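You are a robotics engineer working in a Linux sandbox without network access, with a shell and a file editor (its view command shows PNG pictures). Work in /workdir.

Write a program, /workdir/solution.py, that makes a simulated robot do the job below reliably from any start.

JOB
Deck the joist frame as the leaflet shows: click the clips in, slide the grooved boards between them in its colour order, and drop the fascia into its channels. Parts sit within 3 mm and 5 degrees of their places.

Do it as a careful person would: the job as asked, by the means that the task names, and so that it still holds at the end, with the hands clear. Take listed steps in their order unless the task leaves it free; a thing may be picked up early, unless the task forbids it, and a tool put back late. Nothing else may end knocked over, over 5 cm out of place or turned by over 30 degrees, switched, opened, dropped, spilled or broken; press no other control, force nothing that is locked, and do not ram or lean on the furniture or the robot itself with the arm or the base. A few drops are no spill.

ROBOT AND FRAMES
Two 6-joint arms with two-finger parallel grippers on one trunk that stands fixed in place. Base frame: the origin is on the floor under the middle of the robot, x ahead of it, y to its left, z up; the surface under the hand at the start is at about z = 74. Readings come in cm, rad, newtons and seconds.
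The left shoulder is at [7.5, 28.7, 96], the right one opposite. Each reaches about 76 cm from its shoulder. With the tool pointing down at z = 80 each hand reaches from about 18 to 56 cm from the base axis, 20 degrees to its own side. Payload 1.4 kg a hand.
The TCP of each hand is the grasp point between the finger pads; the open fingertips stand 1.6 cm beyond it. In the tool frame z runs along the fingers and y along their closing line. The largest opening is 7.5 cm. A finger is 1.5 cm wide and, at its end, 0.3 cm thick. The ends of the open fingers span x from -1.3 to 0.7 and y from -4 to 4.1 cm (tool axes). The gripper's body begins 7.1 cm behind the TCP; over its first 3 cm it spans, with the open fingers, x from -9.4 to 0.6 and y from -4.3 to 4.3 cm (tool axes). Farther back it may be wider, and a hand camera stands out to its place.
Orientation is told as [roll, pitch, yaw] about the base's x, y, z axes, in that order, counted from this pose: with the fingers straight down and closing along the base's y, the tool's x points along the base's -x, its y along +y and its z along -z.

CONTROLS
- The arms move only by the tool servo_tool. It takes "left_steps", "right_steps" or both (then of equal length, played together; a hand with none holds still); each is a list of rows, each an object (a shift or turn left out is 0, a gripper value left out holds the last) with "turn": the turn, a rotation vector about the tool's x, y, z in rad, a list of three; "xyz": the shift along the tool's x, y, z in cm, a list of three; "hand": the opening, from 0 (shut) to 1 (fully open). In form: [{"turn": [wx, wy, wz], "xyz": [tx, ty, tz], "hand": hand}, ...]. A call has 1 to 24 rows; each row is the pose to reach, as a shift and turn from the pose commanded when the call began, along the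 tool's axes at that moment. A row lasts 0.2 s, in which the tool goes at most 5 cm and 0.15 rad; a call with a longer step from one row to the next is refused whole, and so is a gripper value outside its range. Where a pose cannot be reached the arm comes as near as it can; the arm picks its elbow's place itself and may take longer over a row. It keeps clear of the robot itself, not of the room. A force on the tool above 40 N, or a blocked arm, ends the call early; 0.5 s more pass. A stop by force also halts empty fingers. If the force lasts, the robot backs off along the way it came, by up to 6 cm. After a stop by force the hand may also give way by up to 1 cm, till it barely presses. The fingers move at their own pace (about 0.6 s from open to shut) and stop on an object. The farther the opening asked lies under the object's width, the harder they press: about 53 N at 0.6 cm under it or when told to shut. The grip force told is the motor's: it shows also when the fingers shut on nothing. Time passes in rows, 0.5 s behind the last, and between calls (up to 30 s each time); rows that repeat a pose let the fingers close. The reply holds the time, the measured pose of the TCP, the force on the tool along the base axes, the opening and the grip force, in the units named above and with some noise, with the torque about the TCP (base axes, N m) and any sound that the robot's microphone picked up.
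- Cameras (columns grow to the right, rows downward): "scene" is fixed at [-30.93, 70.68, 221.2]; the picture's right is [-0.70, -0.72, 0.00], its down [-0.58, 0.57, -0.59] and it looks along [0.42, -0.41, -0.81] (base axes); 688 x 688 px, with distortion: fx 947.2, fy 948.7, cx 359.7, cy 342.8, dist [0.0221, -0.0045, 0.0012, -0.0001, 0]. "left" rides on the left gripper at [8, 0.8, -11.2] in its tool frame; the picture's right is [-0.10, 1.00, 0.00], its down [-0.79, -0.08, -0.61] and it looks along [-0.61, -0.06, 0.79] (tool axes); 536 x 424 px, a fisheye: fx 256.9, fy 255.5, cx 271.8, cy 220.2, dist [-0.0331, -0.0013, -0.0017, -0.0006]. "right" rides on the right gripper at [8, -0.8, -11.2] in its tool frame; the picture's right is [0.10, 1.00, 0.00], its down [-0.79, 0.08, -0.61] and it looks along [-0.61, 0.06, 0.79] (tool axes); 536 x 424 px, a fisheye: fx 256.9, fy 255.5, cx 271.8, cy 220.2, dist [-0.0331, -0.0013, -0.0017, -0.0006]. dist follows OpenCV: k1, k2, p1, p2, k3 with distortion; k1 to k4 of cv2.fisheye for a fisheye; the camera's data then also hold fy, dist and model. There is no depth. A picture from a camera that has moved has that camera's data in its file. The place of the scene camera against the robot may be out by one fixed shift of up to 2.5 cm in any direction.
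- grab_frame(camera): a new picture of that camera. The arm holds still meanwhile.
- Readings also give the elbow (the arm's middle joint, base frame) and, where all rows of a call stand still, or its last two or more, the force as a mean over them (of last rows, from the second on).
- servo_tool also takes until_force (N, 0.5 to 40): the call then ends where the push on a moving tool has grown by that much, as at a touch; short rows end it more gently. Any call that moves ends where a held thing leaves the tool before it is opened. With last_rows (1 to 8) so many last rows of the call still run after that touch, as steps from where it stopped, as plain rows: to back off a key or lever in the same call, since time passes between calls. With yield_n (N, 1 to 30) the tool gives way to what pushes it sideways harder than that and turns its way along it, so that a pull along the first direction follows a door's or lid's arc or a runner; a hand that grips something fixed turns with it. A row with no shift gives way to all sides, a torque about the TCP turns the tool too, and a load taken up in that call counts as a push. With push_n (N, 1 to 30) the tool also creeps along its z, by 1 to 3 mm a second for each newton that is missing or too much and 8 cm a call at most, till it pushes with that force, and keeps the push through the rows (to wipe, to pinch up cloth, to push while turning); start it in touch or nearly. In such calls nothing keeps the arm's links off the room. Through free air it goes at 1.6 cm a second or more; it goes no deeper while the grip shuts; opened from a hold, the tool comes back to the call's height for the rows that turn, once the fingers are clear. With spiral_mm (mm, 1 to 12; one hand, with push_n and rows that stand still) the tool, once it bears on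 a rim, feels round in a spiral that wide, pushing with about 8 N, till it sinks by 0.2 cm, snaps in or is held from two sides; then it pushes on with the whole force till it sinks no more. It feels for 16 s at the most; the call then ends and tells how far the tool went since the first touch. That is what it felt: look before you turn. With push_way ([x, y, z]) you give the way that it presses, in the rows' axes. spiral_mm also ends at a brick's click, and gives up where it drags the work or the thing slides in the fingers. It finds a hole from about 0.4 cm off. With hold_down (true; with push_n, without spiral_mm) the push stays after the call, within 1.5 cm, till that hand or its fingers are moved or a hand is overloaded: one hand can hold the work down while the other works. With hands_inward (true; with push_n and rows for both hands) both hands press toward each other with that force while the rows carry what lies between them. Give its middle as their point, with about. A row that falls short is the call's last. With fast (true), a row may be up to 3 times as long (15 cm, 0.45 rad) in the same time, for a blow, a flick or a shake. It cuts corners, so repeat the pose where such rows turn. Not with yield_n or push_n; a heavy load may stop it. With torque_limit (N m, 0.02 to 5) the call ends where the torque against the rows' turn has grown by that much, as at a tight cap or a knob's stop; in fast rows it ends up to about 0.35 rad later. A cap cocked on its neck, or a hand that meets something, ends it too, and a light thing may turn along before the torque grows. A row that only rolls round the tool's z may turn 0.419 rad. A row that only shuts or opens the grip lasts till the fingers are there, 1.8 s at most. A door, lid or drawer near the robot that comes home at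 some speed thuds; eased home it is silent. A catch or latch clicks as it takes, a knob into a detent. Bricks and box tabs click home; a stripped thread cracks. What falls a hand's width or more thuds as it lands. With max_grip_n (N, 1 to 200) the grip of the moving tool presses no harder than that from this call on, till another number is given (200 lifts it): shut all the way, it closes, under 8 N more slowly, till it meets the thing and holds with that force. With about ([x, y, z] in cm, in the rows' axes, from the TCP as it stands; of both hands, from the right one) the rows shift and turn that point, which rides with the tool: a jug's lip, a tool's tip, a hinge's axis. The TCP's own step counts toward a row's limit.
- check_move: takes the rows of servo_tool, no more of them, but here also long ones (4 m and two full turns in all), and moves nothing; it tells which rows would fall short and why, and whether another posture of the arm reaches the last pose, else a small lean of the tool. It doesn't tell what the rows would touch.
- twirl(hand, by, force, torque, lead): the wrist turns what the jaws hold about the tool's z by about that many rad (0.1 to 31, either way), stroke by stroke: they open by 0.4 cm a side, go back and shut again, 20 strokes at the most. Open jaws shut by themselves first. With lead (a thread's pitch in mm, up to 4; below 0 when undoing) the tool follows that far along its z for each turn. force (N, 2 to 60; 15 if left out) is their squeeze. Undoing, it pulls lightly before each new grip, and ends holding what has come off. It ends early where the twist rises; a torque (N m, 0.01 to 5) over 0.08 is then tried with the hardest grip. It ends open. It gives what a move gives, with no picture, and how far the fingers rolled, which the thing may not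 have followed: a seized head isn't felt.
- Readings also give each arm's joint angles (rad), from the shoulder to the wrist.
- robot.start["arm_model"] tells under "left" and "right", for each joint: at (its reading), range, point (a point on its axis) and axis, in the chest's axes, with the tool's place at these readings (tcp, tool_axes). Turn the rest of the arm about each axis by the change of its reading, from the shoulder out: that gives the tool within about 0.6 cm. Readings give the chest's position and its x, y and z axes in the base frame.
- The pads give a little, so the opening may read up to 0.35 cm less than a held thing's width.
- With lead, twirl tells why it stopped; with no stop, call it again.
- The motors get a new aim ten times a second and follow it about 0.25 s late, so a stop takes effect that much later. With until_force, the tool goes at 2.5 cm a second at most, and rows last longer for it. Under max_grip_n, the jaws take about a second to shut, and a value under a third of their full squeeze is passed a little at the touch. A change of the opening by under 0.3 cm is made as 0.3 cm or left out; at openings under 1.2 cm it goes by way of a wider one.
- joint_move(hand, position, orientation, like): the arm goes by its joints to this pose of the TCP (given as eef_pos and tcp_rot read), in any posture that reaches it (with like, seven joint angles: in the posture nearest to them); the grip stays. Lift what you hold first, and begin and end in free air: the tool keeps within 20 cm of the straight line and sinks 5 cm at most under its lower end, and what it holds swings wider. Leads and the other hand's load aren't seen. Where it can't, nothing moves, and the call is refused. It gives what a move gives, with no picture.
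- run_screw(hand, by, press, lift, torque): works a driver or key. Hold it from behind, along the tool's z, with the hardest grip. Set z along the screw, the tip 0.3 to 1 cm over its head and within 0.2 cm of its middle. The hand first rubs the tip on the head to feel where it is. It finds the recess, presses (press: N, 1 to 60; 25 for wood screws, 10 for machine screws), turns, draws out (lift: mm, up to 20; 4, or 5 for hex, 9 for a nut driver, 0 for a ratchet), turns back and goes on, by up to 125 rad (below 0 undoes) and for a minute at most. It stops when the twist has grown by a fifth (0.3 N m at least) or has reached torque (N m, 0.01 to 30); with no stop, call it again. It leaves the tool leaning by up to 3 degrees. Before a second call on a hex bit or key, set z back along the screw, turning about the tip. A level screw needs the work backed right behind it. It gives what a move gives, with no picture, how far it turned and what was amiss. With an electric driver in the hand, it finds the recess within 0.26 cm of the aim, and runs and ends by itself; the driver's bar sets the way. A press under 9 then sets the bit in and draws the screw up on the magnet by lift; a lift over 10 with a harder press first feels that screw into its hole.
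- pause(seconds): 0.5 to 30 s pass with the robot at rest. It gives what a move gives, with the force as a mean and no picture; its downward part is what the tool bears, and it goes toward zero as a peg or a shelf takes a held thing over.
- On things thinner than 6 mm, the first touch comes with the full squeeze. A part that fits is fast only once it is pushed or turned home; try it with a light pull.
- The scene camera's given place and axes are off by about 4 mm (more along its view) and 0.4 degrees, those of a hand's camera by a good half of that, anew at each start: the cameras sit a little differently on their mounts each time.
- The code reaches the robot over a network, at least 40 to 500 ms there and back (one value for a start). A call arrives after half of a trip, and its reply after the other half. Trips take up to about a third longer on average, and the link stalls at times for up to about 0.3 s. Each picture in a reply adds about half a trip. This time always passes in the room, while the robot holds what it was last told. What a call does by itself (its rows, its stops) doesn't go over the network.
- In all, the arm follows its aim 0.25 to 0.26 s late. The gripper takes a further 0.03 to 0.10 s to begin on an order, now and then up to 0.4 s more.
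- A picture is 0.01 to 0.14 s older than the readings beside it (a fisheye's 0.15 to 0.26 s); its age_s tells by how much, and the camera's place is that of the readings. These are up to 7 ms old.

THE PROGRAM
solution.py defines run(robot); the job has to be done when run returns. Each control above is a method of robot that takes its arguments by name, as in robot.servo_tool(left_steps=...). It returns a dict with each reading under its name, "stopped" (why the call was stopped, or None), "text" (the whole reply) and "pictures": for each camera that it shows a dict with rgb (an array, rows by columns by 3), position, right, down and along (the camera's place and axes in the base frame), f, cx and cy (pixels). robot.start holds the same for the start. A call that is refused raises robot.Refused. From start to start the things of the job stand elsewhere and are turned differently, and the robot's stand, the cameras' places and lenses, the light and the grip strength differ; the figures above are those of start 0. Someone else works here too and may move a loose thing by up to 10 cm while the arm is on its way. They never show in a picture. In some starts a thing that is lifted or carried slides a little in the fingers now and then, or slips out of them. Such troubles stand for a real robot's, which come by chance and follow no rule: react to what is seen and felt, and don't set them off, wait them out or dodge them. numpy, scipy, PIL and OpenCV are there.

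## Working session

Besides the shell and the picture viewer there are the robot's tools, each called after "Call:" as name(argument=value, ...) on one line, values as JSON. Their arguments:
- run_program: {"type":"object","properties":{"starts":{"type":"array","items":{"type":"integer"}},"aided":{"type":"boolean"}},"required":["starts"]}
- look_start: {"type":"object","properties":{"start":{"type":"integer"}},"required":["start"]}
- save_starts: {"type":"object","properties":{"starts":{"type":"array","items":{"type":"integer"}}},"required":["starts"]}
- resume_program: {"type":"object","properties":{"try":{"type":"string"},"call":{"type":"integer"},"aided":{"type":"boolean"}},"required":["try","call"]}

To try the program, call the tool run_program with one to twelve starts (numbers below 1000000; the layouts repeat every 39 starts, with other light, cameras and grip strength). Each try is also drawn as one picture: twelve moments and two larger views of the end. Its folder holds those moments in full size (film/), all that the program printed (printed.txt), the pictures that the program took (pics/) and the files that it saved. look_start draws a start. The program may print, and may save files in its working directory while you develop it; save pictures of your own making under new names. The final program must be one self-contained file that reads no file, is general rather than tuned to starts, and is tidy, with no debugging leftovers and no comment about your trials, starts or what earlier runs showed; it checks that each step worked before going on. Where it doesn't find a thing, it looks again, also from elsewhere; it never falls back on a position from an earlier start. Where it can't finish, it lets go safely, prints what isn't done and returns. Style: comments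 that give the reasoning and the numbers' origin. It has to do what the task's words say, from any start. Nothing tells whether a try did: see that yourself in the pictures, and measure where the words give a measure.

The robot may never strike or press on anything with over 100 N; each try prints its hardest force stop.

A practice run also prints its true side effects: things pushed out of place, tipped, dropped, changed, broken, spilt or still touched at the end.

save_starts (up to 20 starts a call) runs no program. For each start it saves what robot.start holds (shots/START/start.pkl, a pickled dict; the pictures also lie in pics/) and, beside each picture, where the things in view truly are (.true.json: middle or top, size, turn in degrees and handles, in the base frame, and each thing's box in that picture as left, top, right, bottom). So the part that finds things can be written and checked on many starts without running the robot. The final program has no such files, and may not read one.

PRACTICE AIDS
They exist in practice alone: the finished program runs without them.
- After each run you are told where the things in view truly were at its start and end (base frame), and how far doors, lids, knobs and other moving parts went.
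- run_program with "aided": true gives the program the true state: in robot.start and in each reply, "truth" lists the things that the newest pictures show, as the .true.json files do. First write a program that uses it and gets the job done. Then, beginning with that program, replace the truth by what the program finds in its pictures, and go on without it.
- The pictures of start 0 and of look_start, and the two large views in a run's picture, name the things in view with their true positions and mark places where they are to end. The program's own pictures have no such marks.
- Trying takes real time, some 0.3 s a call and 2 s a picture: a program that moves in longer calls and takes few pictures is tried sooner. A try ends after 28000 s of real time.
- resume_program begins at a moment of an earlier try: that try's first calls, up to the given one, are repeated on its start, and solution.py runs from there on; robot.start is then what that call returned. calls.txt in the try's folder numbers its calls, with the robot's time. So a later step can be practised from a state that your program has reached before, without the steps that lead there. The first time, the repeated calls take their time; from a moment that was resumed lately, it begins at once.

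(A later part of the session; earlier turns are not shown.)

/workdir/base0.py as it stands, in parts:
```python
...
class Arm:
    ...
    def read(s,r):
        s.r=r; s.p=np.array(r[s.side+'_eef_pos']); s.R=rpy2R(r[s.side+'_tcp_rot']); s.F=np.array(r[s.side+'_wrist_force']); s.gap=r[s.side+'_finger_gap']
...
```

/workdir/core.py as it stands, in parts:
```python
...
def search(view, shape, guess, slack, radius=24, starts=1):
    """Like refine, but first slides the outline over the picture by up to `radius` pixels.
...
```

```bash
cd /workdir && cat > s4.py <<'EOF'
import glob,re,numpy as np
def nums(l): return [float(x) for x in re.findall(r'-?\d+\.\d*(?:e-?\d+)?',l)]
rows=[]
for f in sorted(glob.glob('runs/03[6-9]*/trace.txt')+glob.glob('runs/040*/trace.txt')+glob.glob('runs/05*/trace.txt')):
    L=open(f).read().split('\n'); i=0
    while i<len(L):
        if L[i].startswith('  miss'):
            nose=nums(L[i-1])
            if len(nose)==6 and nose[0]<3:
                cmd=0; pop=0; missed=0; j=i; last=None; first=nose; n=0; zs=[]; fin=None
                while j<len(L) and not L[j].startswith(('  laid','! back out','Setback')):
                    if L[j].startswith('  miss') and re.match(r'   [lr] t=',L[j+1]) and ' n=' in L[j+1] and (last is None or last[0]<2.7) and int(re.search(r' n=(\d+)',L[j+1])[1])<5: cmd+=-nums(L[j])[4]; n+=1
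                    if L[j].startswith('  miss'): fin=nums(L[j-1])
                    if L[j].startswith('  nose'): last=nums(L[j])
                    pop|='heard: pop' in L[j]; missed|='ledge missed' in L[j]; j+=1
                rows.append((f[5:-10],round(cmd,1),n,first[2],first[4],fin[2],fin[4],last[0],last[2],int(pop),int(missed))); i=j
        i+=1
print(len(rows))
R=np.array([r[1:] for r in rows])
for lo,hi in ((-9,1),(1,1.5),(1.5,2),(2,2.5),(2.5,3),(3,3.5),(3.5,9)):
    m=(R[:,0]>=lo)&(R[:,0]<hi); print(lo,hi,m.sum(),'pop',R[m,8].sum(),'miss',R[m,9].sum(),'nose z',R[m,4].mean().round(2))
for r in rows:
    if r[-1] or r[-2]: print(r)
EOF
python3 s4.py
```

```text
208
-9 1 51 pop 0.0 miss 1.0 nose z 0.28
1 1.5 30 pop 0.0 miss 1.0 nose z 0.22
1.5 2 37 pop 0.0 miss 0.0 nose z 0.22
2 2.5 41 pop 0.0 miss 1.0 nose z 0.27
2.5 3 24 pop 4.0 miss 0.0 nose z 0.33
3 3.5 14 pop 1.0 miss 1.0 nose z 0.39
3.5 9 11 pop 1.0 miss 0.0 nose z 0.28
('036_start62', 2.4, 2, -0.05, -0.05, 0.35, -2.29, 3.06, -0.08, 0, 1)
('040_start85', 4.1, 2, -0.09, 2.58, 0.66, -2.09, 3.69, 0.63, 1, 0)
('050_start206', 3.2, 2, -0.07, -0.27, 1.05, -1.96, 3.26, 1.02, 0, 1)
('050_start207', 0, 0, 0.05, -1.91, 0.05, -1.91, 3.14, -0.26, 0, 1)
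('050_start209', 3.0, 2, 0.14, 0.03, 0.51, -2.14, 3.58, 0.57, 1, 0)
('051_start212', 1.4, 1, 0.06, -0.44, 0.17, -1.15, 3.08, -0.22, 0, 1)
('051_start214', 2.7, 2, 0.17, 0.05, 0.56, -2.19, 3.63, 0.84, 1, 0)
('051_start214', 2.5, 1, 0.08, 0.72, 0.45, -1.7, 3.63, 0.64, 1, 0)
('051_start214', 2.7, 1, 0.16, 0.93, 0.39, -1.43, 3.71, 0.3, 1, 0)
('051_start220', 2.9, 2, 0.09, 0.24, 0.42, -1.51, 3.49, 0.43, 1, 0)
```

```bash
cd /workdir && cat > s5.py <<'EOF'
import glob,re,numpy as np
def nums(l): return [float(x) for x in re.findall(r'-?\d+\.?\d*(?:e-?\d+)?',l)]
rows=[]
for f in sorted(glob.glob('runs/03[89]*/trace.txt')+glob.glob('runs/040*/trace.txt')+glob.glob('runs/05*/trace.txt')):
    L=open(f).read().split('\n'); what=''
    for i,l in enumerate(L):
        if l.startswith('FETCH'): what=l.split()[1]
        if l.startswith('POST') and what!='fascia' and L[i-1].startswith('   frame'):
            fr=nums(L[i-1]); w=next((nums(x) for x in L[i:i+14] if x.startswith('   watch')),None)
            if w: rows.append([('grey','beige','red').index(what),'BAD' in L[i-1],fr[0],fr[1],*w[2:8]])
R=np.array(rows); np.set_printoptions(precision=2,suppress=True,linewidth=150)
for k in range(3):
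  for b in (0,1):
    m=(R[:,0]==k)&(R[:,1]==b)
    if m.any(): print(k,b,m.sum(),'count',np.median(R[m,3]),'off rms',np.sqrt((R[m,4:]**2).mean(0)),'max',np.abs(R[m,4:]).max(0))
EOF
python3 s5.py
```

```text
0 1 46 count 15.5 off rms [0.35 0.57 0.39 1.38 1.18 0.51] max [0.88 1.35 1.7  3.76 3.37 1.23]
1 1 51 count 0.0 off rms [0.39 0.72 0.45 2.4  1.29 0.67] max [1.04 1.7  1.12 5.67 2.36 2.16]
2 0 5 count 51.0 off rms [1.89 0.8  1.3  1.88 1.49 2.02] max [3.72 1.7  2.84 4.03 3.33 3.71]
2 1 43 count 20.0 off rms [0.44 0.76 0.54 2.08 1.77 0.53] max [1.11 1.9  1.05 6.36 4.52 1.97]
```

```bash
cd /workdir && wc -l src/*.py && cat src/75_boards.py
```

```text
     5 src/00_head.py
   101 src/10_geom.py
   344 src/20_vision.py
   189 src/30_parts.py
   302 src/40_hand.py
   296 src/50_room.py
   199 src/60_clips.py
    83 src/65_watch.py
   259 src/70_porter.py
   268 src/75_boards.py
   114 src/78_fallen.py
   139 src/80_fascia.py
    40 src/85_job.py
    37 src/89_dev.py
  2376 total
# ---------------------------------------------------------------------------
# Boards
# ---------------------------------------------------------------------------

LANES = (6.4, 0.0, -6.4)
NOSE = shift(BOARD[0] / 2, 0, -BOARD[2])  # amid the lower edge of a board's leading end
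# Where a board's nose is (frame x): before the near joist, before the far one, safely on that, and at its clips' wings.
NOSE_NEAR, NOSE_FAR, NOSE_LEDGE, NOSE_FED = -7.3, 2.0, 3.35, 3.7
GRASPED = 15.5  # held this far behind its nose, it gets there while the fingers are still short of the other boards
BOARD_GRASPS = [(abs(lean - 22) / 10, grasp(GRASPED - BOARD[0] / 2, 2.0, lean)) for lean in range(0, 50, 5)]
# Nearer its middle a board is easier to get at, but it must then be put down and taken anew.
SPARE_GRASPS = [(2, grasp(behind, 2.0, lean)) for behind in (3.5, 0) for lean in (0, 15, 30, 45)]
NEAR_WINGS = -JOIST_X - 1.3
# Forward and sideways, row by row. The arm gives about 1 cm for 3 N, so a nose that is held up bears
# on the clips lightly enough to slide while it is swept twice across the 6 mm in which they catch it.
WRIGGLE = [(0.05 * row, 0.8 * np.sin(row * np.pi / 4)) for row in range(1, 17)] + [(1.2, 0), (1.6, 0), (1.7, 0)]
PUSH_GAP = 3.4  # both fingers bear on the board's end, between its grooves


def pushing(lean):
    """Tool pose, from the top edge of a board's tail, at which the fingers touch it with their tips 1.7 cm deep."""
    tool = tool_at((0, 0, -1.7), lean) @ inv(FINGERTIP)
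    knuckle, root = apply(tool, FINGER_OUTLINES[1][0][1:] * np.array([1, 0, 1]))
    return shift(-max(knuckle[0], np.interp(0, (knuckle[2], root[2]), (knuckle[0], root[0])))) @ tool


class Decker:
    """Feeds a board into its lane and pushes it against the back stop."""

    def __init__(self, room, board, lane):
        self.room, self.board, self.lane = room, board, lane
        self.porter = Porter(room, board, BOARD_GRASPS + SPARE_GRASPS)

    def place(self, nose, above=0.0, rise=0.0):
        """The board with its nose here, rising towards it by this angle."""
        return self.room.frame @ shift(nose, self.lane, above) @ spin(pitch=-rise) @ inv(NOSE)

    def pusher(self, lean, short, above=0.0):
        """Tool pose that touches the tail of the board while that is this far short of home."""
        return self.place(STOP_X - BOARD[0] - short, above) @ shift(BOARD[0] / 2) @ pushing(lean)

    def pushing_leans(self, hand):
        """What each lean costs. At 40 degrees the fingers' front edges stand upright; with less they press down on the tail."""
        costs, fed = {}, STOP_X - NOSE_FED
        for lean in range(0, 50, 5):
            poses = [self.pusher(lean, fed + 2, 4), self.pusher(lean, fed + 1), self.pusher(lean, -1.5)]
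            if all(hand.reaches(T, 0.7) and self.room.clearance(hand, T, PUSH_GAP, ['frame']) > 0.8 for T in poses):
                costs[lean] = hand.strain(poses[-1]) + abs(lean - 35) / 10
        return costs

    def feeding_ways(self):
        """The ways to feed the board in, each with the cost of pushing it home with the same hand."""
        pushes = {hand: min(self.pushing_leans(hand).values(), default=np.inf) for hand in self.room.hands}
        among = [(hand, k) for hand in self.room.hands for k in range(len(BOARD_GRASPS)) if pushes[hand] < np.inf]
        ways = self.porter.ways([self.place(NOSE_NEAR), self.place(NOSE_FED)], among, (0,), ['frame'])
        fed = {way: self.place(NOSE_FED + 1, 3) @ BOARD_GRASPS[way[1]][1] for way in ways}
        return {way: (cost + pushes[way[0]], flip) for way, (cost, flip) in ways.items() if way[0].reaches(fed[way], 0.7)}

    def nose(self, back=0.0):
        """The held board's nose, or a point this far back from it: along the lane, off its middle and over the joists."""
        T = inv(self.room.frame @ shift(y=self.lane)) @ self.porter.place() @ NOSE @ shift(-back)
        if not back: print('  nose', show(T))  #DBG
        return T[:3, 3]

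    def pivoted(self, T, R):
        """A command turned by R (frame axes) about the lane's middle on the near joist."""
        pivot = self.room.frame @ shift(-JOIST_X - 1, self.lane)
        return pivot @ R @ inv(pivot) @ T

    def line_up(self):
        porter, hand = self.porter, self.porter.hand
        for _ in range(3):
            hand.settle(porter.tool(self.place(NOSE_NEAR, 0.6)), 0.15, 2, 0.15, 0.012, porter.held @ NOSE)
            porter.watch()
            if np.all(np.abs(self.nose() - (NOSE_NEAR, 0, 0.6)) < (0.3, 0.2, 0.25)):
                break

    def advance(self, nose):
        """Slide on to here, 3 cm at a time; tells whether it went. It slides so lightly that a hand that lags is held up."""
        for _ in range(4):
            start = self.nose()[0]
            step = min(nose - start, 3)
            if step < 0.8:
                break
            self.porter.hand.follow([self.porter.shifted(step)], pace=1)
            if self.nose()[0] - start < step / 2 - 0.4:
                return False
        return True

    def enter_near(self, aim_off):
        """The joist stands 6 mm proud of the clips: up to their wings, down onto that ledge, and wriggle in."""
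        porter, hand = self.porter, self.porter.hand
        touch, down = NEAR_WINGS + 0.15 - self.nose()[0], self.nose()[2] + 0.6
        hand.follow([porter.shifted(touch), porter.shifted(touch, 0, -down)], pace=0.6)
        porter.watch()
        if not -0.5 < self.nose()[2] < 0.7:  # it has missed the ledge, or hangs on the wings
            return False
        # The wings pass 2 mm over the grooves' lower lips, so the nose must bear on the ledge. It is turned down
        # for that, since a tail that is pressed under the joist's level would lever the clips out.
        nose, tail = (self.nose(back)[2] for back in (0, GRASPED))
        dip = np.degrees(np.clip((nose - tail) / GRASPED, 0, 0.04)) + 0.5
        middle = porter.place() @ NOSE @ shift(-GRASPED)
        start = shift(z=-np.clip(1.5 * tail, -0.4, 0.7)) @ middle @ spin(pitch=dip) @ inv(middle) @ hand.aim
        aside = aim_off - self.nose()[1]
        hand.send([start] * 2 + [pose(self.room.frame[:3, :3] @ (x, y + aside, 0)) @ start for x, y in WRIGGLE])
        return self.nose()[0] > NEAR_WINGS + 1.1 and self.advance(NOSE_FAR)

    def steer(self, rise):
        """Turn the board along its lane, rising by this angle; tells whether it is between the near clips at all."""
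        porter, hand = self.porter, self.porter.hand
        for _ in range(3):
            porter.watch(lane=self.lane)
            # Higher, it rides on top of the wings; further back, it has slid in the fingers instead.
            if self.nose()[2] > 1.2 or self.nose()[0] < NOSE_FAR - 4.5:
                return False
            miss = pose(R=(spin(pitch=-rise) @ inv(porter.place()) @ self.room.frame)[:3, :3])
            print('  miss', show(miss))  #DBG
            if norm(rotvec(miss)[1:]) < 0.015:
                break
            hand.follow([self.pivoted(hand.aim, miss)], pace=0.3)
        return True

    def reach_ledge(self):
        """Bring the nose over the far joist's edge, raised by half of the angle at which the near clips would bind."""
        if not self.steer(1.8):
            return False
        for _ in range(2):
            if self.nose()[0] < NOSE_LEDGE:
                self.porter.hand.follow([self.porter.shifted(NOSE_FED + 0.3 - self.nose()[0])], pace=0.6)
                self.porter.watch(lane=self.lane)
        if self.nose()[0] < NOSE_LEDGE: print('! ledge missed', self.nose())  #DBG
        return True

    def thread(self, aim_off):
        """One go at getting the nose through the near clips and onto the far joist; tells whether it worked."""
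        porter, hand = self.porter, self.porter.hand
        self.line_up()
        outside, through = porter.shifted(-0.5), False
        try:
            through = self.enter_near(aim_off) and self.reach_ledge() and 'pop' not in hand.sounds
        finally:
            # Straight back first: lifted in its lane, the board would lever the clips out.
            # A pull bends the wrist and raises the nose until it binds, so that is turned down beforehand.
            if hand.load and not through:
                print('! back out', self.board.name, self.nose())  #DBG
                back = porter.shifted(self.room.frame[:3, 0] @ (outside - hand.aim)[:3, 3] - 0.5) @ inv(hand.aim)
                dipped = self.pivoted(hand.aim, spin(pitch=2 * (self.nose()[0] > -JOIST_X)))
                hand.follow([dipped, back @ dipped, outside], pace=1)
        if 'pop' in hand.sounds:
            raise Setback('a clip has come unclicked')
        return through

    def release(self):
        """A hand that trails its command would jump on opening and swing the board, so the command first comes back to it."""
        porter, hand = self.porter, self.porter.hand
        self.room.laid[self.lane] = STOP_X - self.nose()[0]
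        hand.slide((hand.reading - hand.aim)[:3, 3] * (0.5, 0.7, 0), pace=1, rest=0)
        hand.grip(BOARD[1] + 0.6)
        hand.follow([porter.shifted(-2, 0, 4.5 + (hand.reading - hand.aim)[2, 3])], gap=porter.gap, pace=1.5)

    def feed(self):
        room, porter = self.room, self.porter
        porter.fetch(self.feeding_ways())
        hand, hover = porter.hand, self.place(NOSE_NEAR - 2, 3)
        porter.carry(hover)
        view = hand.look()
        view.blocks = [(inv(hand.mount) @ porter.held, [grown(self.board.box, 0.5)])]
        room.sight_frame(hand, view)
        porter.post_watcher([hover, self.place(NOSE_FED)])
        porter.watch([FIRST])
        # The watcher may be 3 mm out along its line of sight, and is so each time; after a miss, aim off by that.
        if not any(self.thread(aim_off) for aim_off in (0, 0.35, -0.35, 0, 0.6, -0.6, 0)):
            raise Setback(f'the {self.board.name} does not go between the clips')
        room.loose.remove(self.board)
        self.release()

    def sight_laid(self):
        """Measure the board in its lane: notes how far it is from home, and gives its pose."""
        room = self.room
        slacks = [(0.4, 0.06, 0.06, 0.2, 0.2, 0.3), (2, 0.1, 0.1, 1, 1, 1.5)]
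        T = self.porter.watcher.measure(self.place(STOP_X - room.laid[self.lane]), slacks, self.lane)
        if T is None:
            raise Setback(f'the {self.board.name} does not show in its lane')
        print('  laid', show(inv(room.frame @ shift(y=self.lane)) @ T @ NOSE))  #DBG
        room.laid[self.lane] = STOP_X - (inv(room.frame) @ T @ NOSE)[0, 3]
        return T

    def guide_in(self, lying):
        """Take a caught board anew, by the very end of its tail, and wriggle its nose between the far clips."""
        porter, hand = self.porter, self.porter.hand
        tool = porter.tool(lying @ shift(-0.6))
        hand.move(shift(z=3.5) @ tool, gap=porter.gap)
        hand.settle(tool, 0.15, 3, 0.25)
        hand.grip(0)
        if abs(hand.gap - BOARD[1]) > 0.6:
            return porter.let_go()
        porter.held = inv(hand.pose) @ lying
        try:
            if self.nose()[0] < NOSE_LEDGE:
                self.reach_ledge()
            self.steer(0)
            touch = NOSE_FED - self.nose()[0]
            hand.send([porter.shifted(touch + x, 0.7 * y) for x, y in WRIGGLE])
        finally:
            self.release()

    def push_home(self):
        """Let go, the board lies flat and turns freely, so the far clips' tapered fins can centre its nose."""
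        room, porter, hand = self.room, self.porter, self.porter.hand
        leans = self.pushing_leans(hand)
        tool = functools.partial(self.pusher, min(leans, key=leans.get, default=35))

        def short():
            return (inv(room.frame) @ (tool(0) - hand.pose))[0, 3]

        entered, pushes, caught = STOP_X - JOIST_X, 0, False  # how short of home it is once its nose is past the tapers
        for _ in range(8):
            room.go(hand, tool(room.laid[self.lane] + 2, 4), PUSH_GAP, height=0)
            lying = self.sight_laid()
            astray = abs((inv(room.frame) @ lying @ NOSE)[1, 3] - self.lane)
            # Wood against wood, the watcher may be 4 mm out; a board that looks that near after two pushes is home as well.
            if pushes and room.laid[self.lane] < (HOME if pushes == 1 else 0.55):
                room.laid[self.lane] = 0
                return
            if pushes or caught: print('! push again', room.laid[self.lane])  #DBG
            # The fins' tips catch a nose that is 3 mm off the middle.
            if room.laid[self.lane] > entered + 0.7 and (caught or astray > 0.22):
                print('! guide in', room.laid[self.lane], astray)  #DBG
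                self.guide_in(lying)
                caught = False
                continue
            hand.settle(tool(room.laid[self.lane] + 1.0), 0.3, 2, 0.3)
            caught = room.laid[self.lane] > entered
            if caught:
                hand.follow([porter.shifted(short() - room.laid[self.lane] + 2.5, 0, 0.15)], pace=0.35)
                caught = short() > entered
            if not caught:
                # A command 1.5 cm beyond the stop presses with about 4 N; a second push is twice as hard.
                hand.slide((tool(-3 if pushes else -1.5) - hand.pose)[:3, 3], pace=0.8)
                pushes += 1
            room.laid[self.lane] = np.clip(short(), 0, room.laid[self.lane])
            hand.move(tool(room.laid[self.lane] + 1.0), pace=3, rest=0)
        raise Setback(f'the {self.board.name} stops short of the back stop')

    def reclick(self):
        """A pop tells that one of the lane's clips has let go, but not which; a push does the others no harm."""
        room, hand = self.room, self.porter.hand
        if hand and 'pop' in hand.sounds:
            for x, y in SLOTS:
                if abs(y - self.lane) < BOARD[1]:
                    # The fingertips are nearly as wide as the gap between two boards, so they keep to its open side.
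                    aside = sum(0.15 * np.sign(y - lane) for lane in room.laid if abs(y - lane) < BOARD[1])
                    room.tamp(np.array([x, y + aside, CLIP_TOP + 0.1]), 22)
            hand.sounds.clear()

    def lay(self):
        self.reclick()
        if self.lane not in self.room.laid:
            self.room.review()
            Facer(self.room).clear_strip()
            self.feed()
        else:
            self.room.withdraw()
            self.porter.watcher.take_post()
        self.push_home()
        self.reclick()
```

```bash
cd /workdir && cat src/50_room.py && cat src/85_job.py
```

```text
# ---------------------------------------------------------------------------
# The work place: what is where
# ---------------------------------------------------------------------------

# Tool poses (x, y, z, lean) of the left hand from which its camera overlooks the table; the right
# hand's are their mirror images. An idle hand waits further out, so that the other can reach across the middle.
LOOKOUTS = [(31, 27, 102, 22), (25, 27, 102, 0), (36, 10, 102, 22), (38, 40, 100, 25), (26, 8, 102, 0), (28, 22, 90, -15)]
ASIDE = (28, 45, 102, 15)
# The fascia, 7.5 cm high, is the tallest thing on the table; fingers and load pass 2.5 cm over it.
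CLEAR = TABLE + 10
TABLE_TOP = ((-30, 24), (-52, 41), (-8, 6))  # in frame axes; what lies further off belongs to other work


class Room:
    """Both hands and all that they have seen. The frame is screwed down, so it anchors every pose."""

    def __init__(self, robot):
        self.left, self.right = self.hands = Hand(robot, 'left'), Hand(robot, 'right')
        self.frame = None
        self.holder = Thing('clip holder', (10, 16, 2), WOOD, (-0.05, 0.19, 0.33))
        self.fascia = Thing('fascia', STANDING, LIGHT, (0.55, 0.0, 0.0))
        self.grey = Thing('grey board', BOARD, WARM, (-0.05, 0.06, 0.09), spread=0.05)
        self.beige = Thing('beige board', BOARD, WOOD, (0.15, 0.18, 0.37))
        self.red = Thing('red board', BOARD, RED, (-0.8, 0.65, 0.28), spread=0.18, inset=0.055)
        self.loose = [self.fascia, self.red, self.holder, self.beige, self.grey]  # the plainest to see first
        self.holder.seats = list(HOLDER_SEATS)
        self.parked = []                  # slots in which a clip stands loose
        self.clicked = []                 # slots in which a clip is home
        self.laid = {}                    # lanes with a board, and how far it is from home

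    def other(self, hand):
        return self.left if hand is self.right else self.right

    # -- getting about ------------------------------------------------------

    def clearance(self, hand, T, gap, but=()):
        """Least distance of the hand in this pose from the things on the table and the robot's body."""
        balls = hand_hull(hand.mirror, gap)
        boxes = [(self.frame, LEAFLET_BOX)]
        boxes += [(self.frame, box) for box in FRAME_BOXES if 'frame' not in but]
        boxes += [(thing.T, box) for thing in self.loose if thing.T is not None and thing not in but
                  for box in [thing.box] + thing.solids]
        centres = apply(T, balls[:, :3])
        return min(hand.off_body(T, gap), *((distance_to_box(centres, place, box) - balls[:, 3]).min() for place, box in boxes))

    def in_sight(self, hand, T, thing, place):
        """How much of the outline of a thing at this place the others leave in sight of a hand at T."""
        points, eye = apply(place, thing.shape().points), (T @ hand.mount)[:3, 3]
        hidden = [behind(apply(inv(other), points), apply(inv(other), eye), [grown(box, 0.6)]) for other, box in self.obstacles(thing)]
        return 1 - np.any(hidden, 0).mean()

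    def travel(self, hand, target, gap=None, **options):
        """Like go, but the other hand makes way first."""
        other = self.other(hand)
        aside = self.lookout(other, ASIDE)
        if norm(other.pose[:3, 3] - aside[:3, 3]) > 4:
            self.go(other, aside)
        self.go(hand, target, gap, **options)

    def way(self, hand, target, height):
        """Poses that lead up to `height` (of the TCP), across, and down to the target."""
        if norm(hand.pose[:2, 3] - target[:2, 3]) < 3 and norm(rotvec(inv(hand.pose) @ target)) < 0.5:
            return [target]
        up, over = (hand.drawn_in(shift(z=height - T[2, 3]) @ T) if T[2, 3] < height else None for T in (hand.pose, target))
        way = [up, *hand.crossing(hand.pose if up is None else up, target if over is None else over), over, target]
        return [T for T in way if T is not None]

    def go(self, hand, target, gap=None, height=CLEAR + 2, pace=4.5):
        arrived = hand.move(*self.way(hand, target, height), gap=gap, pace=pace, rest=2)
        if not arrived and (hand.reply['stopped'] or norm((hand.pose - target)[:3]) > 1.5):
            raise Setback(f'the {hand.side} arm was stopped on its way')
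        # In free air the tool is within a centimetre of its true command, whatever a press has left over.
        if norm(hand.aim[:3, 3] - hand.reading[:3, 3]) > 1.0:
            hand.aim = hand.reading

    def lookout(self, hand, where=LOOKOUTS[0]):
        x, y, z, lean = where
        return tool_at((x, -hand.mirror * y, z), lean)

    def withdraw(self, gap=None):
        """Both hands to their lookouts. The one that reaches further across goes first, or the other would bar its way."""
        for hand in sorted(self.hands, key=lambda hand: -hand.mirror * hand.pose[1, 3]):
            if norm((hand.pose - self.lookout(hand))[:3]) > 1.2:
                self.go(hand, self.lookout(hand))
            if gap is not None and abs(hand.gap - gap) > 0.5 and not hand.load:
                hand.grip(gap)

    def tamp(self, spot, force):
        """Push down on this spot (frame axes) with shut fingertips."""
        def tool(lean, above=0.0):
            return self.frame @ tool_at(spot + above * UP, lean) @ inv(FINGERTIP)

        costs = {(hand, lean): abs(lean - 22) / 10 + hand.strain(tool(lean)) + hand.strain(tool(lean, 3)) + 0.1 * max(0, hand.mirror * spot[1])
                 for hand in self.hands for lean in range(10, 50, 5) if self.clearance(hand, tool(lean), 0, ['frame']) > 1}
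        if min(costs.values(), default=np.inf) == np.inf:
            raise Setback('no hand reaches the part that stands proud')
        hand, lean = min(costs, key=costs.get)
        print('TAMP', spot, hand.side, lean)  #DBG
        self.travel(hand, tool(lean, 3), 0)
        for above in (1.2, 0.5, 0.5):
            self.sight_frame(hand, hand.look())
            hand.come_down(hand.aimed_off(tool(lean, above), FINGERTIP, 0.03))
        hand.slide(((tool(lean) - hand.pose)[2, 3] - 0.5) * UP, pace=0.5)
        print('  tip', (inv(self.frame) @ hand.pose @ FINGERTIP)[:3, 3] - spot)  #DBG
        hand.press(FINGERTIP[:3, 3], force)
        hand.slide(4 * UP, pace=1.5)

    # -- the frame ----------------------------------------------------------

    def fittings(self, but=None):
        """Boxes round the clips and boards on the frame, `but` the board in this lane."""
        solids = [box for slot in self.parked + self.clicked for box in clip_solids(*slot)]
        return solids + [laid_box(lane, short, 0 if short < HOME else 0.2) for lane, short in self.laid.items() if lane != but]

    def frame_edges(self, camera):
        """Boards that are home hide much of the frame, but serve in its stead: their tops are brighter than their sides."""
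        eye, edges = (inv(self.frame) @ camera)[:3, 3], []
        for (tail, nose), sides, (_, top) in (laid_box(lane, 0) for lane, short in self.laid.items() if short < HOME):
            edges += [((tail, y, top), (nose, y, top), (0, -out, 0), 16) for y, out in zip(sides, (-1, 1)) if out * (eye[1] - y) > 3]
            if tail - eye[0] > 3:
                edges.append(((tail, sides[0] + 0.5, top), (tail, sides[1] - 0.5, top), (1, 0, 0), 6))
        return frame_shape(self.fittings(), edges)

    def spot_frame(self, hand, view):
        """The frame's pose before the camera, or None. The wrist may be tilted by 6 degrees from its reading."""
        shape, guesses = frame_shape(), []
        for roll in (-4, 0, 4):
            for pitch in (-4, 0, 4):
                camera = pose(hand.camera[:3, 3], (spin(roll, pitch) @ hand.camera)[:3, :3])
                merit, T = sweep(view, camera, TABLE + FRAME_HEIGHT, shape, np.arange(-9, 10, 3))[0]
                guesses.append((merit, inv(camera) @ T))
        guesses.sort(key=lambda guess: -guess[0])
        fit = max((search(view, shape, T, (1.5, 1.5, 1.5, 3, 3, 3), 8) for _, T in guesses[:4]), key=Fit.hits)
        print('spot frame', fit.share, fit.count)  #DBG
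        return fit.T if fit.share > 0.75 and fit.count > 150 else None

    def sight_frame(self, hand, view):
        """Correct the hand's pose by the frame in its picture; tells whether the frame showed."""
        shape, fits = self.frame_edges(hand.camera), []
        for camera, starts in ((hand.camera, 1), (hand.camera, 8), (hand.reading @ hand.mount, 16)):
            fits.append(search(view, shape, inv(camera) @ self.frame, (1, 1, 1, 3, 3, 3), starts=starts))
            if fits[-1].share > 0.85:
                break
        fit = max(fits, key=Fit.hits)
        good = fit.share > 0.7 and fit.count > 40
        if good:
            hand.correct(self.frame @ inv(fit.T))
        print(f'   frame {fit.share:.2f}/{fit.count} {"" if good else "BAD "}offset {hand.offset} twist {np.degrees(rotvec(hand.twist))}')  #DBG
        return good

    def survey(self):
        """Calibrate both cameras and anchor the frame."""
        sightings = []
        for hand in self.hands:
            self.go(hand, self.lookout(hand), FULL_GAP)
        for hand in self.hands:
            calibrated = False
            for where in LOOKOUTS:
                if where != LOOKOUTS[0]:
                    self.travel(hand, self.lookout(hand, where))
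                calibrated = calibrated or hand.calibrate()
                view = hand.look()
                seen = self.spot_frame(hand, view)
                if calibrated and seen is not None:
                    sightings.append((hand, view, inv(seen), hand.reading))
                    break
            else:
                raise Setback(f'the {hand.side} camera does not find the joist frame')
        # A hand's position reads far better than its turn, so the line between the hands gives the frame's heading.
        in_frame = np.array([(camera @ inv(hand.mount))[:2, 3] for hand, _, camera, _ in sightings])
        as_read = np.array([reading[:2, 3] for *_, reading in sightings])
        self.frame = spin(yaw=np.angle(complex(*(as_read[0] - as_read[1])) / complex(*(in_frame[0] - in_frame[1])), True))
        self.frame[:3, 3] = (*(as_read.mean(0) - self.frame[:2, :2] @ in_frame.mean(0)), TABLE + FRAME_HEIGHT)
        print('frame', show(self.frame))  #DBG
        for hand, view, camera, reading in sightings:
            camera = self.frame @ camera
            hand.correct(camera, reading)
            # The commonest hue before the frame and beside it is the bare table's.
            top, seen = view.from_above(view.colour, camera, TABLE)
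            off = np.abs(GRID - self.frame[:2, 3] + (4, 0))
            cells = top[seen & (off[..., 0] < 20) & (off[..., 1] < 36) & ((off[..., 0] > 13) | (off[..., 1] > 16))]
            hues = shade(cells)[:, 1:]
            alike = max((norm(hues - hue, axis=1) < 0.06 for hue in hues[::50]), key=np.sum)
            balance = np.median(cells[alike], 0) / MID
            hand.table_colour = hand.table_colour * balance
            view.colour /= balance
            print('table', hand.table_colour, alike.mean())  #DBG
        # The boards lie to the left of the frame, holder and fascia to its right.
        for hand, view, camera, _ in sightings[::-1]:
            self.spot(view, self.frame @ camera, [t for t in self.loose if (t.size == BOARD) == (hand is self.left)])

    # -- loose things -------------------------------------------------------

    def obstacles(self, thing):
        """Poses and boxes of the frame and the other loose things."""
        return [(self.frame, box) for box in FRAME_BOXES] + \
               [(other.T, other.box) for other in self.loose if other is not thing and other.T is not None]

    def on_table(self, thing, T):
        """The leaflet's drawings could pass for parts, and its white margin for a fascia that reaches up to it."""
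        spots = apply(T, corners(thing.box) * (thing is self.fascia))
        return distance_to_box(T[:3, 3], self.frame, TABLE_TOP) == 0 and distance_to_box(spots, self.frame, LEAFLET_BOX).min() > 3

    def spot(self, view, camera, things):
        """Look all over one picture for these things."""
        free = view.free
        for thing in things:
            # What stands higher than its top hides it, and what is nearly as high could be taken for it.
            view.free = free.copy()
            for T, (x, y, (low, high)) in self.obstacles(thing):
                low = max(low, thing.height - 0.6 - T[2, 3])
                if low < high:
                    view.cover(apply(inv(camera) @ T, corners((x, y, (low, high)))), 1)

            def fitted(T):
                return refine(view, thing.shape(T), T, (1, 1, 0.3, 1, 1, 4), (8, 6, 4, 3, 2, 2))

            found = sweep(view, camera, thing.height, thing.shape(), np.arange(-90, 90, 4), thing.cues(), 5)
            fits = [fitted(inv(camera) @ T) for _, T in found]
            best = max(fits, key=Fit.merit)
            if best.share < 0.95:
                fits += [fitted(best.T @ shift(along)) for along in np.arange(-6, 6.1, 1.5)]
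            fits = [fit for fit in fits if self.on_table(thing, camera @ fit.T) and thing.shows(view, fit)]
            if fits:
                thing.rest_at(camera @ max(fits, key=Fit.merit).T)
                print('spotted', thing.name, show(thing.T))  #DBG
        view.free = free

    def review(self):
        """Somebody else works here too: see from the lookouts whether the loose things are still where they were."""
        self.withdraw(FULL_GAP)
        views = [(hand, hand.look()) for hand in self.hands]
        views = [(hand.camera, view) for hand, view in views if self.sight_frame(hand, view)]
        for thing in self.loose:
            shares = []
            for camera, view in views if thing.T is not None else []:
                view.blocks = [(inv(camera) @ T, [box]) for T, box in self.obstacles(thing)]
                fit = search(view, thing.shape(inv(camera) @ thing.T), inv(camera) @ thing.T, (0.5, 0.5, 0.2, 1, 1, 2), 6)
                if fit.count > 0.5 * len(thing.shape().points):
                    shares.append(fit.share)
            print('   review', thing.name, np.array(shares))  #DBG
            if shares and max(shares) < 0.55:
                thing.T = None
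        for camera, view in views:
            view.blocks = []
            self.spot(view, camera, [thing for thing in self.loose if thing.T is None])

    def find(self, thing):
        """Go from lookout to lookout until the thing is seen. A fascia that stands nowhere may have fallen over."""
        hands, views = self.hands if thing.size == BOARD else self.hands[::-1], []
        for hand, where in itertools.product(hands, LOOKOUTS):
            if thing.T is None and hand.reaches(self.lookout(hand, where)):
                self.travel(hand, self.lookout(hand, where), FULL_GAP)
                view = hand.look()
                self.sight_frame(hand, view)
                views.append((view, hand.camera))
                self.spot(*views[-1], [thing])
        if thing.T is None and thing is self.fascia:
            thing.size = FALLEN if thing.size == STANDING else STANDING
            for view, camera in views:
                if thing.T is None:
                    self.spot(view, camera, [thing])
        if thing.T is None:
            raise Setback(f'the {thing.name} is nowhere to be seen')

    def sight(self, hand, thing):
        """From close by: update where the thing lies, and the hand's tilt and height by it."""
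        view, narrow = hand.look(), thing.size == STANDING
        anchored = thing is self.fascia and self.sight_frame(hand, view)
        guess, before = inv(hand.camera) @ thing.T, thing.T
        view.blocks = [(inv(hand.camera) @ T, [grown(box, 0.3)]) for T, box in self.obstacles(thing)]
        for starts in (1, 8):
            fit = search(view, thing.shape(guess), guess, (1, 1, 0.4, 2, 1, 4) if narrow else (1, 1, 0.7, 2, 2, 4), starts=starts)
            if fit.share > 0.85:
                break
        if thing.groove and 0.5 < fit.share < 0.8:  # its grain can drown the faint edges of the grey one
            second = track(view, thing, fit.T, (0.3, 0.3, 0.3, 1, 1, 1.5))
            fit = second if second.share > 0.78 else fit
        moved = inv(guess) @ fit.T
        print(f'   {thing.name} {fit.share:.2f}/{fit.count} moved', show(moved))  #DBG
        # It lies level, and the wrist is never 11 degrees from its reading.
        tipped = not narrow and tilt(hand.reading @ hand.mount @ fit.T) > 11
        if tipped or fit.count < 0.3 * len(thing.shape().points) or fit.share < (0.6 if narrow else 0.72):
            thing.T = None
            raise Setback(f'the {thing.name} is not where it was')
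        if narrow:
            # Seen end on, it tells little but its heading and its place between the fingers.
            thing.T = thing.T @ shift(y=moved[1, 3]) @ spin(yaw=heading(moved))
        else:
            if not anchored:
                hand.correct(levelled(hand.camera, fit.T, thing.height))
            thing.rest_at(hand.camera @ fit.T)
        print('   at', show(thing.T), 'twist', np.degrees(rotvec(hand.twist)))  #DBG
        if norm((thing.T - before)[:2, 3]) > 2.5:
            raise Setback(f'the {thing.name} has been moved')

# ---------------------------------------------------------------------------
# The job
# ---------------------------------------------------------------------------

def persist(room, step, porter=None, tries=6):
    """Try a step several times, with empty hands after each setback; tells whether it worked."""
    for _ in range(tries):
        try:
            if porter:
                porter.unload()
            step()
            return True
        except (Setback, room.left.robot.Refused) as setback:
            print(f'Setback: {setback}.')
            print('!', room.left.reply['time_s'], room.right.reply['time_s'], setback)  #DBG
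    return False


def work(room):
    clipper, facer = Clipper(room), Facer(room)
    deckers = [Decker(room, board, lane) for board, lane in zip((room.grey, room.beige, room.red), LANES)]
    steps = [('finding the frame', room.survey, None)]
    steps += [(f'clip {k + 1}', functools.partial(clipper.fit, slot), None) for k, slot in enumerate(SLOTS)]
    steps += [(f'the {decker.board.name}', decker.lay, decker.porter) for decker in deckers]
    steps += [('the fascia', facer.fit, facer.porter)]
    steps = [step for step in steps if step[0] not in room.__dict__.setdefault('done', [])]  #DBG
    while steps and persist(room, *steps[0][1:]):
        room.done.append(steps[0][0]); mark(room, steps[0][0])  #DBG
        steps.pop(0)
    for put_back in [clipper.put_back, facer.porter.unload] + [decker.porter.unload for decker in deckers]:
        persist(room, put_back)
    persist(room, room.withdraw)
    print('Not done: ' + ', '.join(step[0] for step in steps) + '.' if steps else 'The deck is done.')
    print('!', [step[0] for step in steps][:1])  #DBG


def run(robot):
    work(Room(robot))
```

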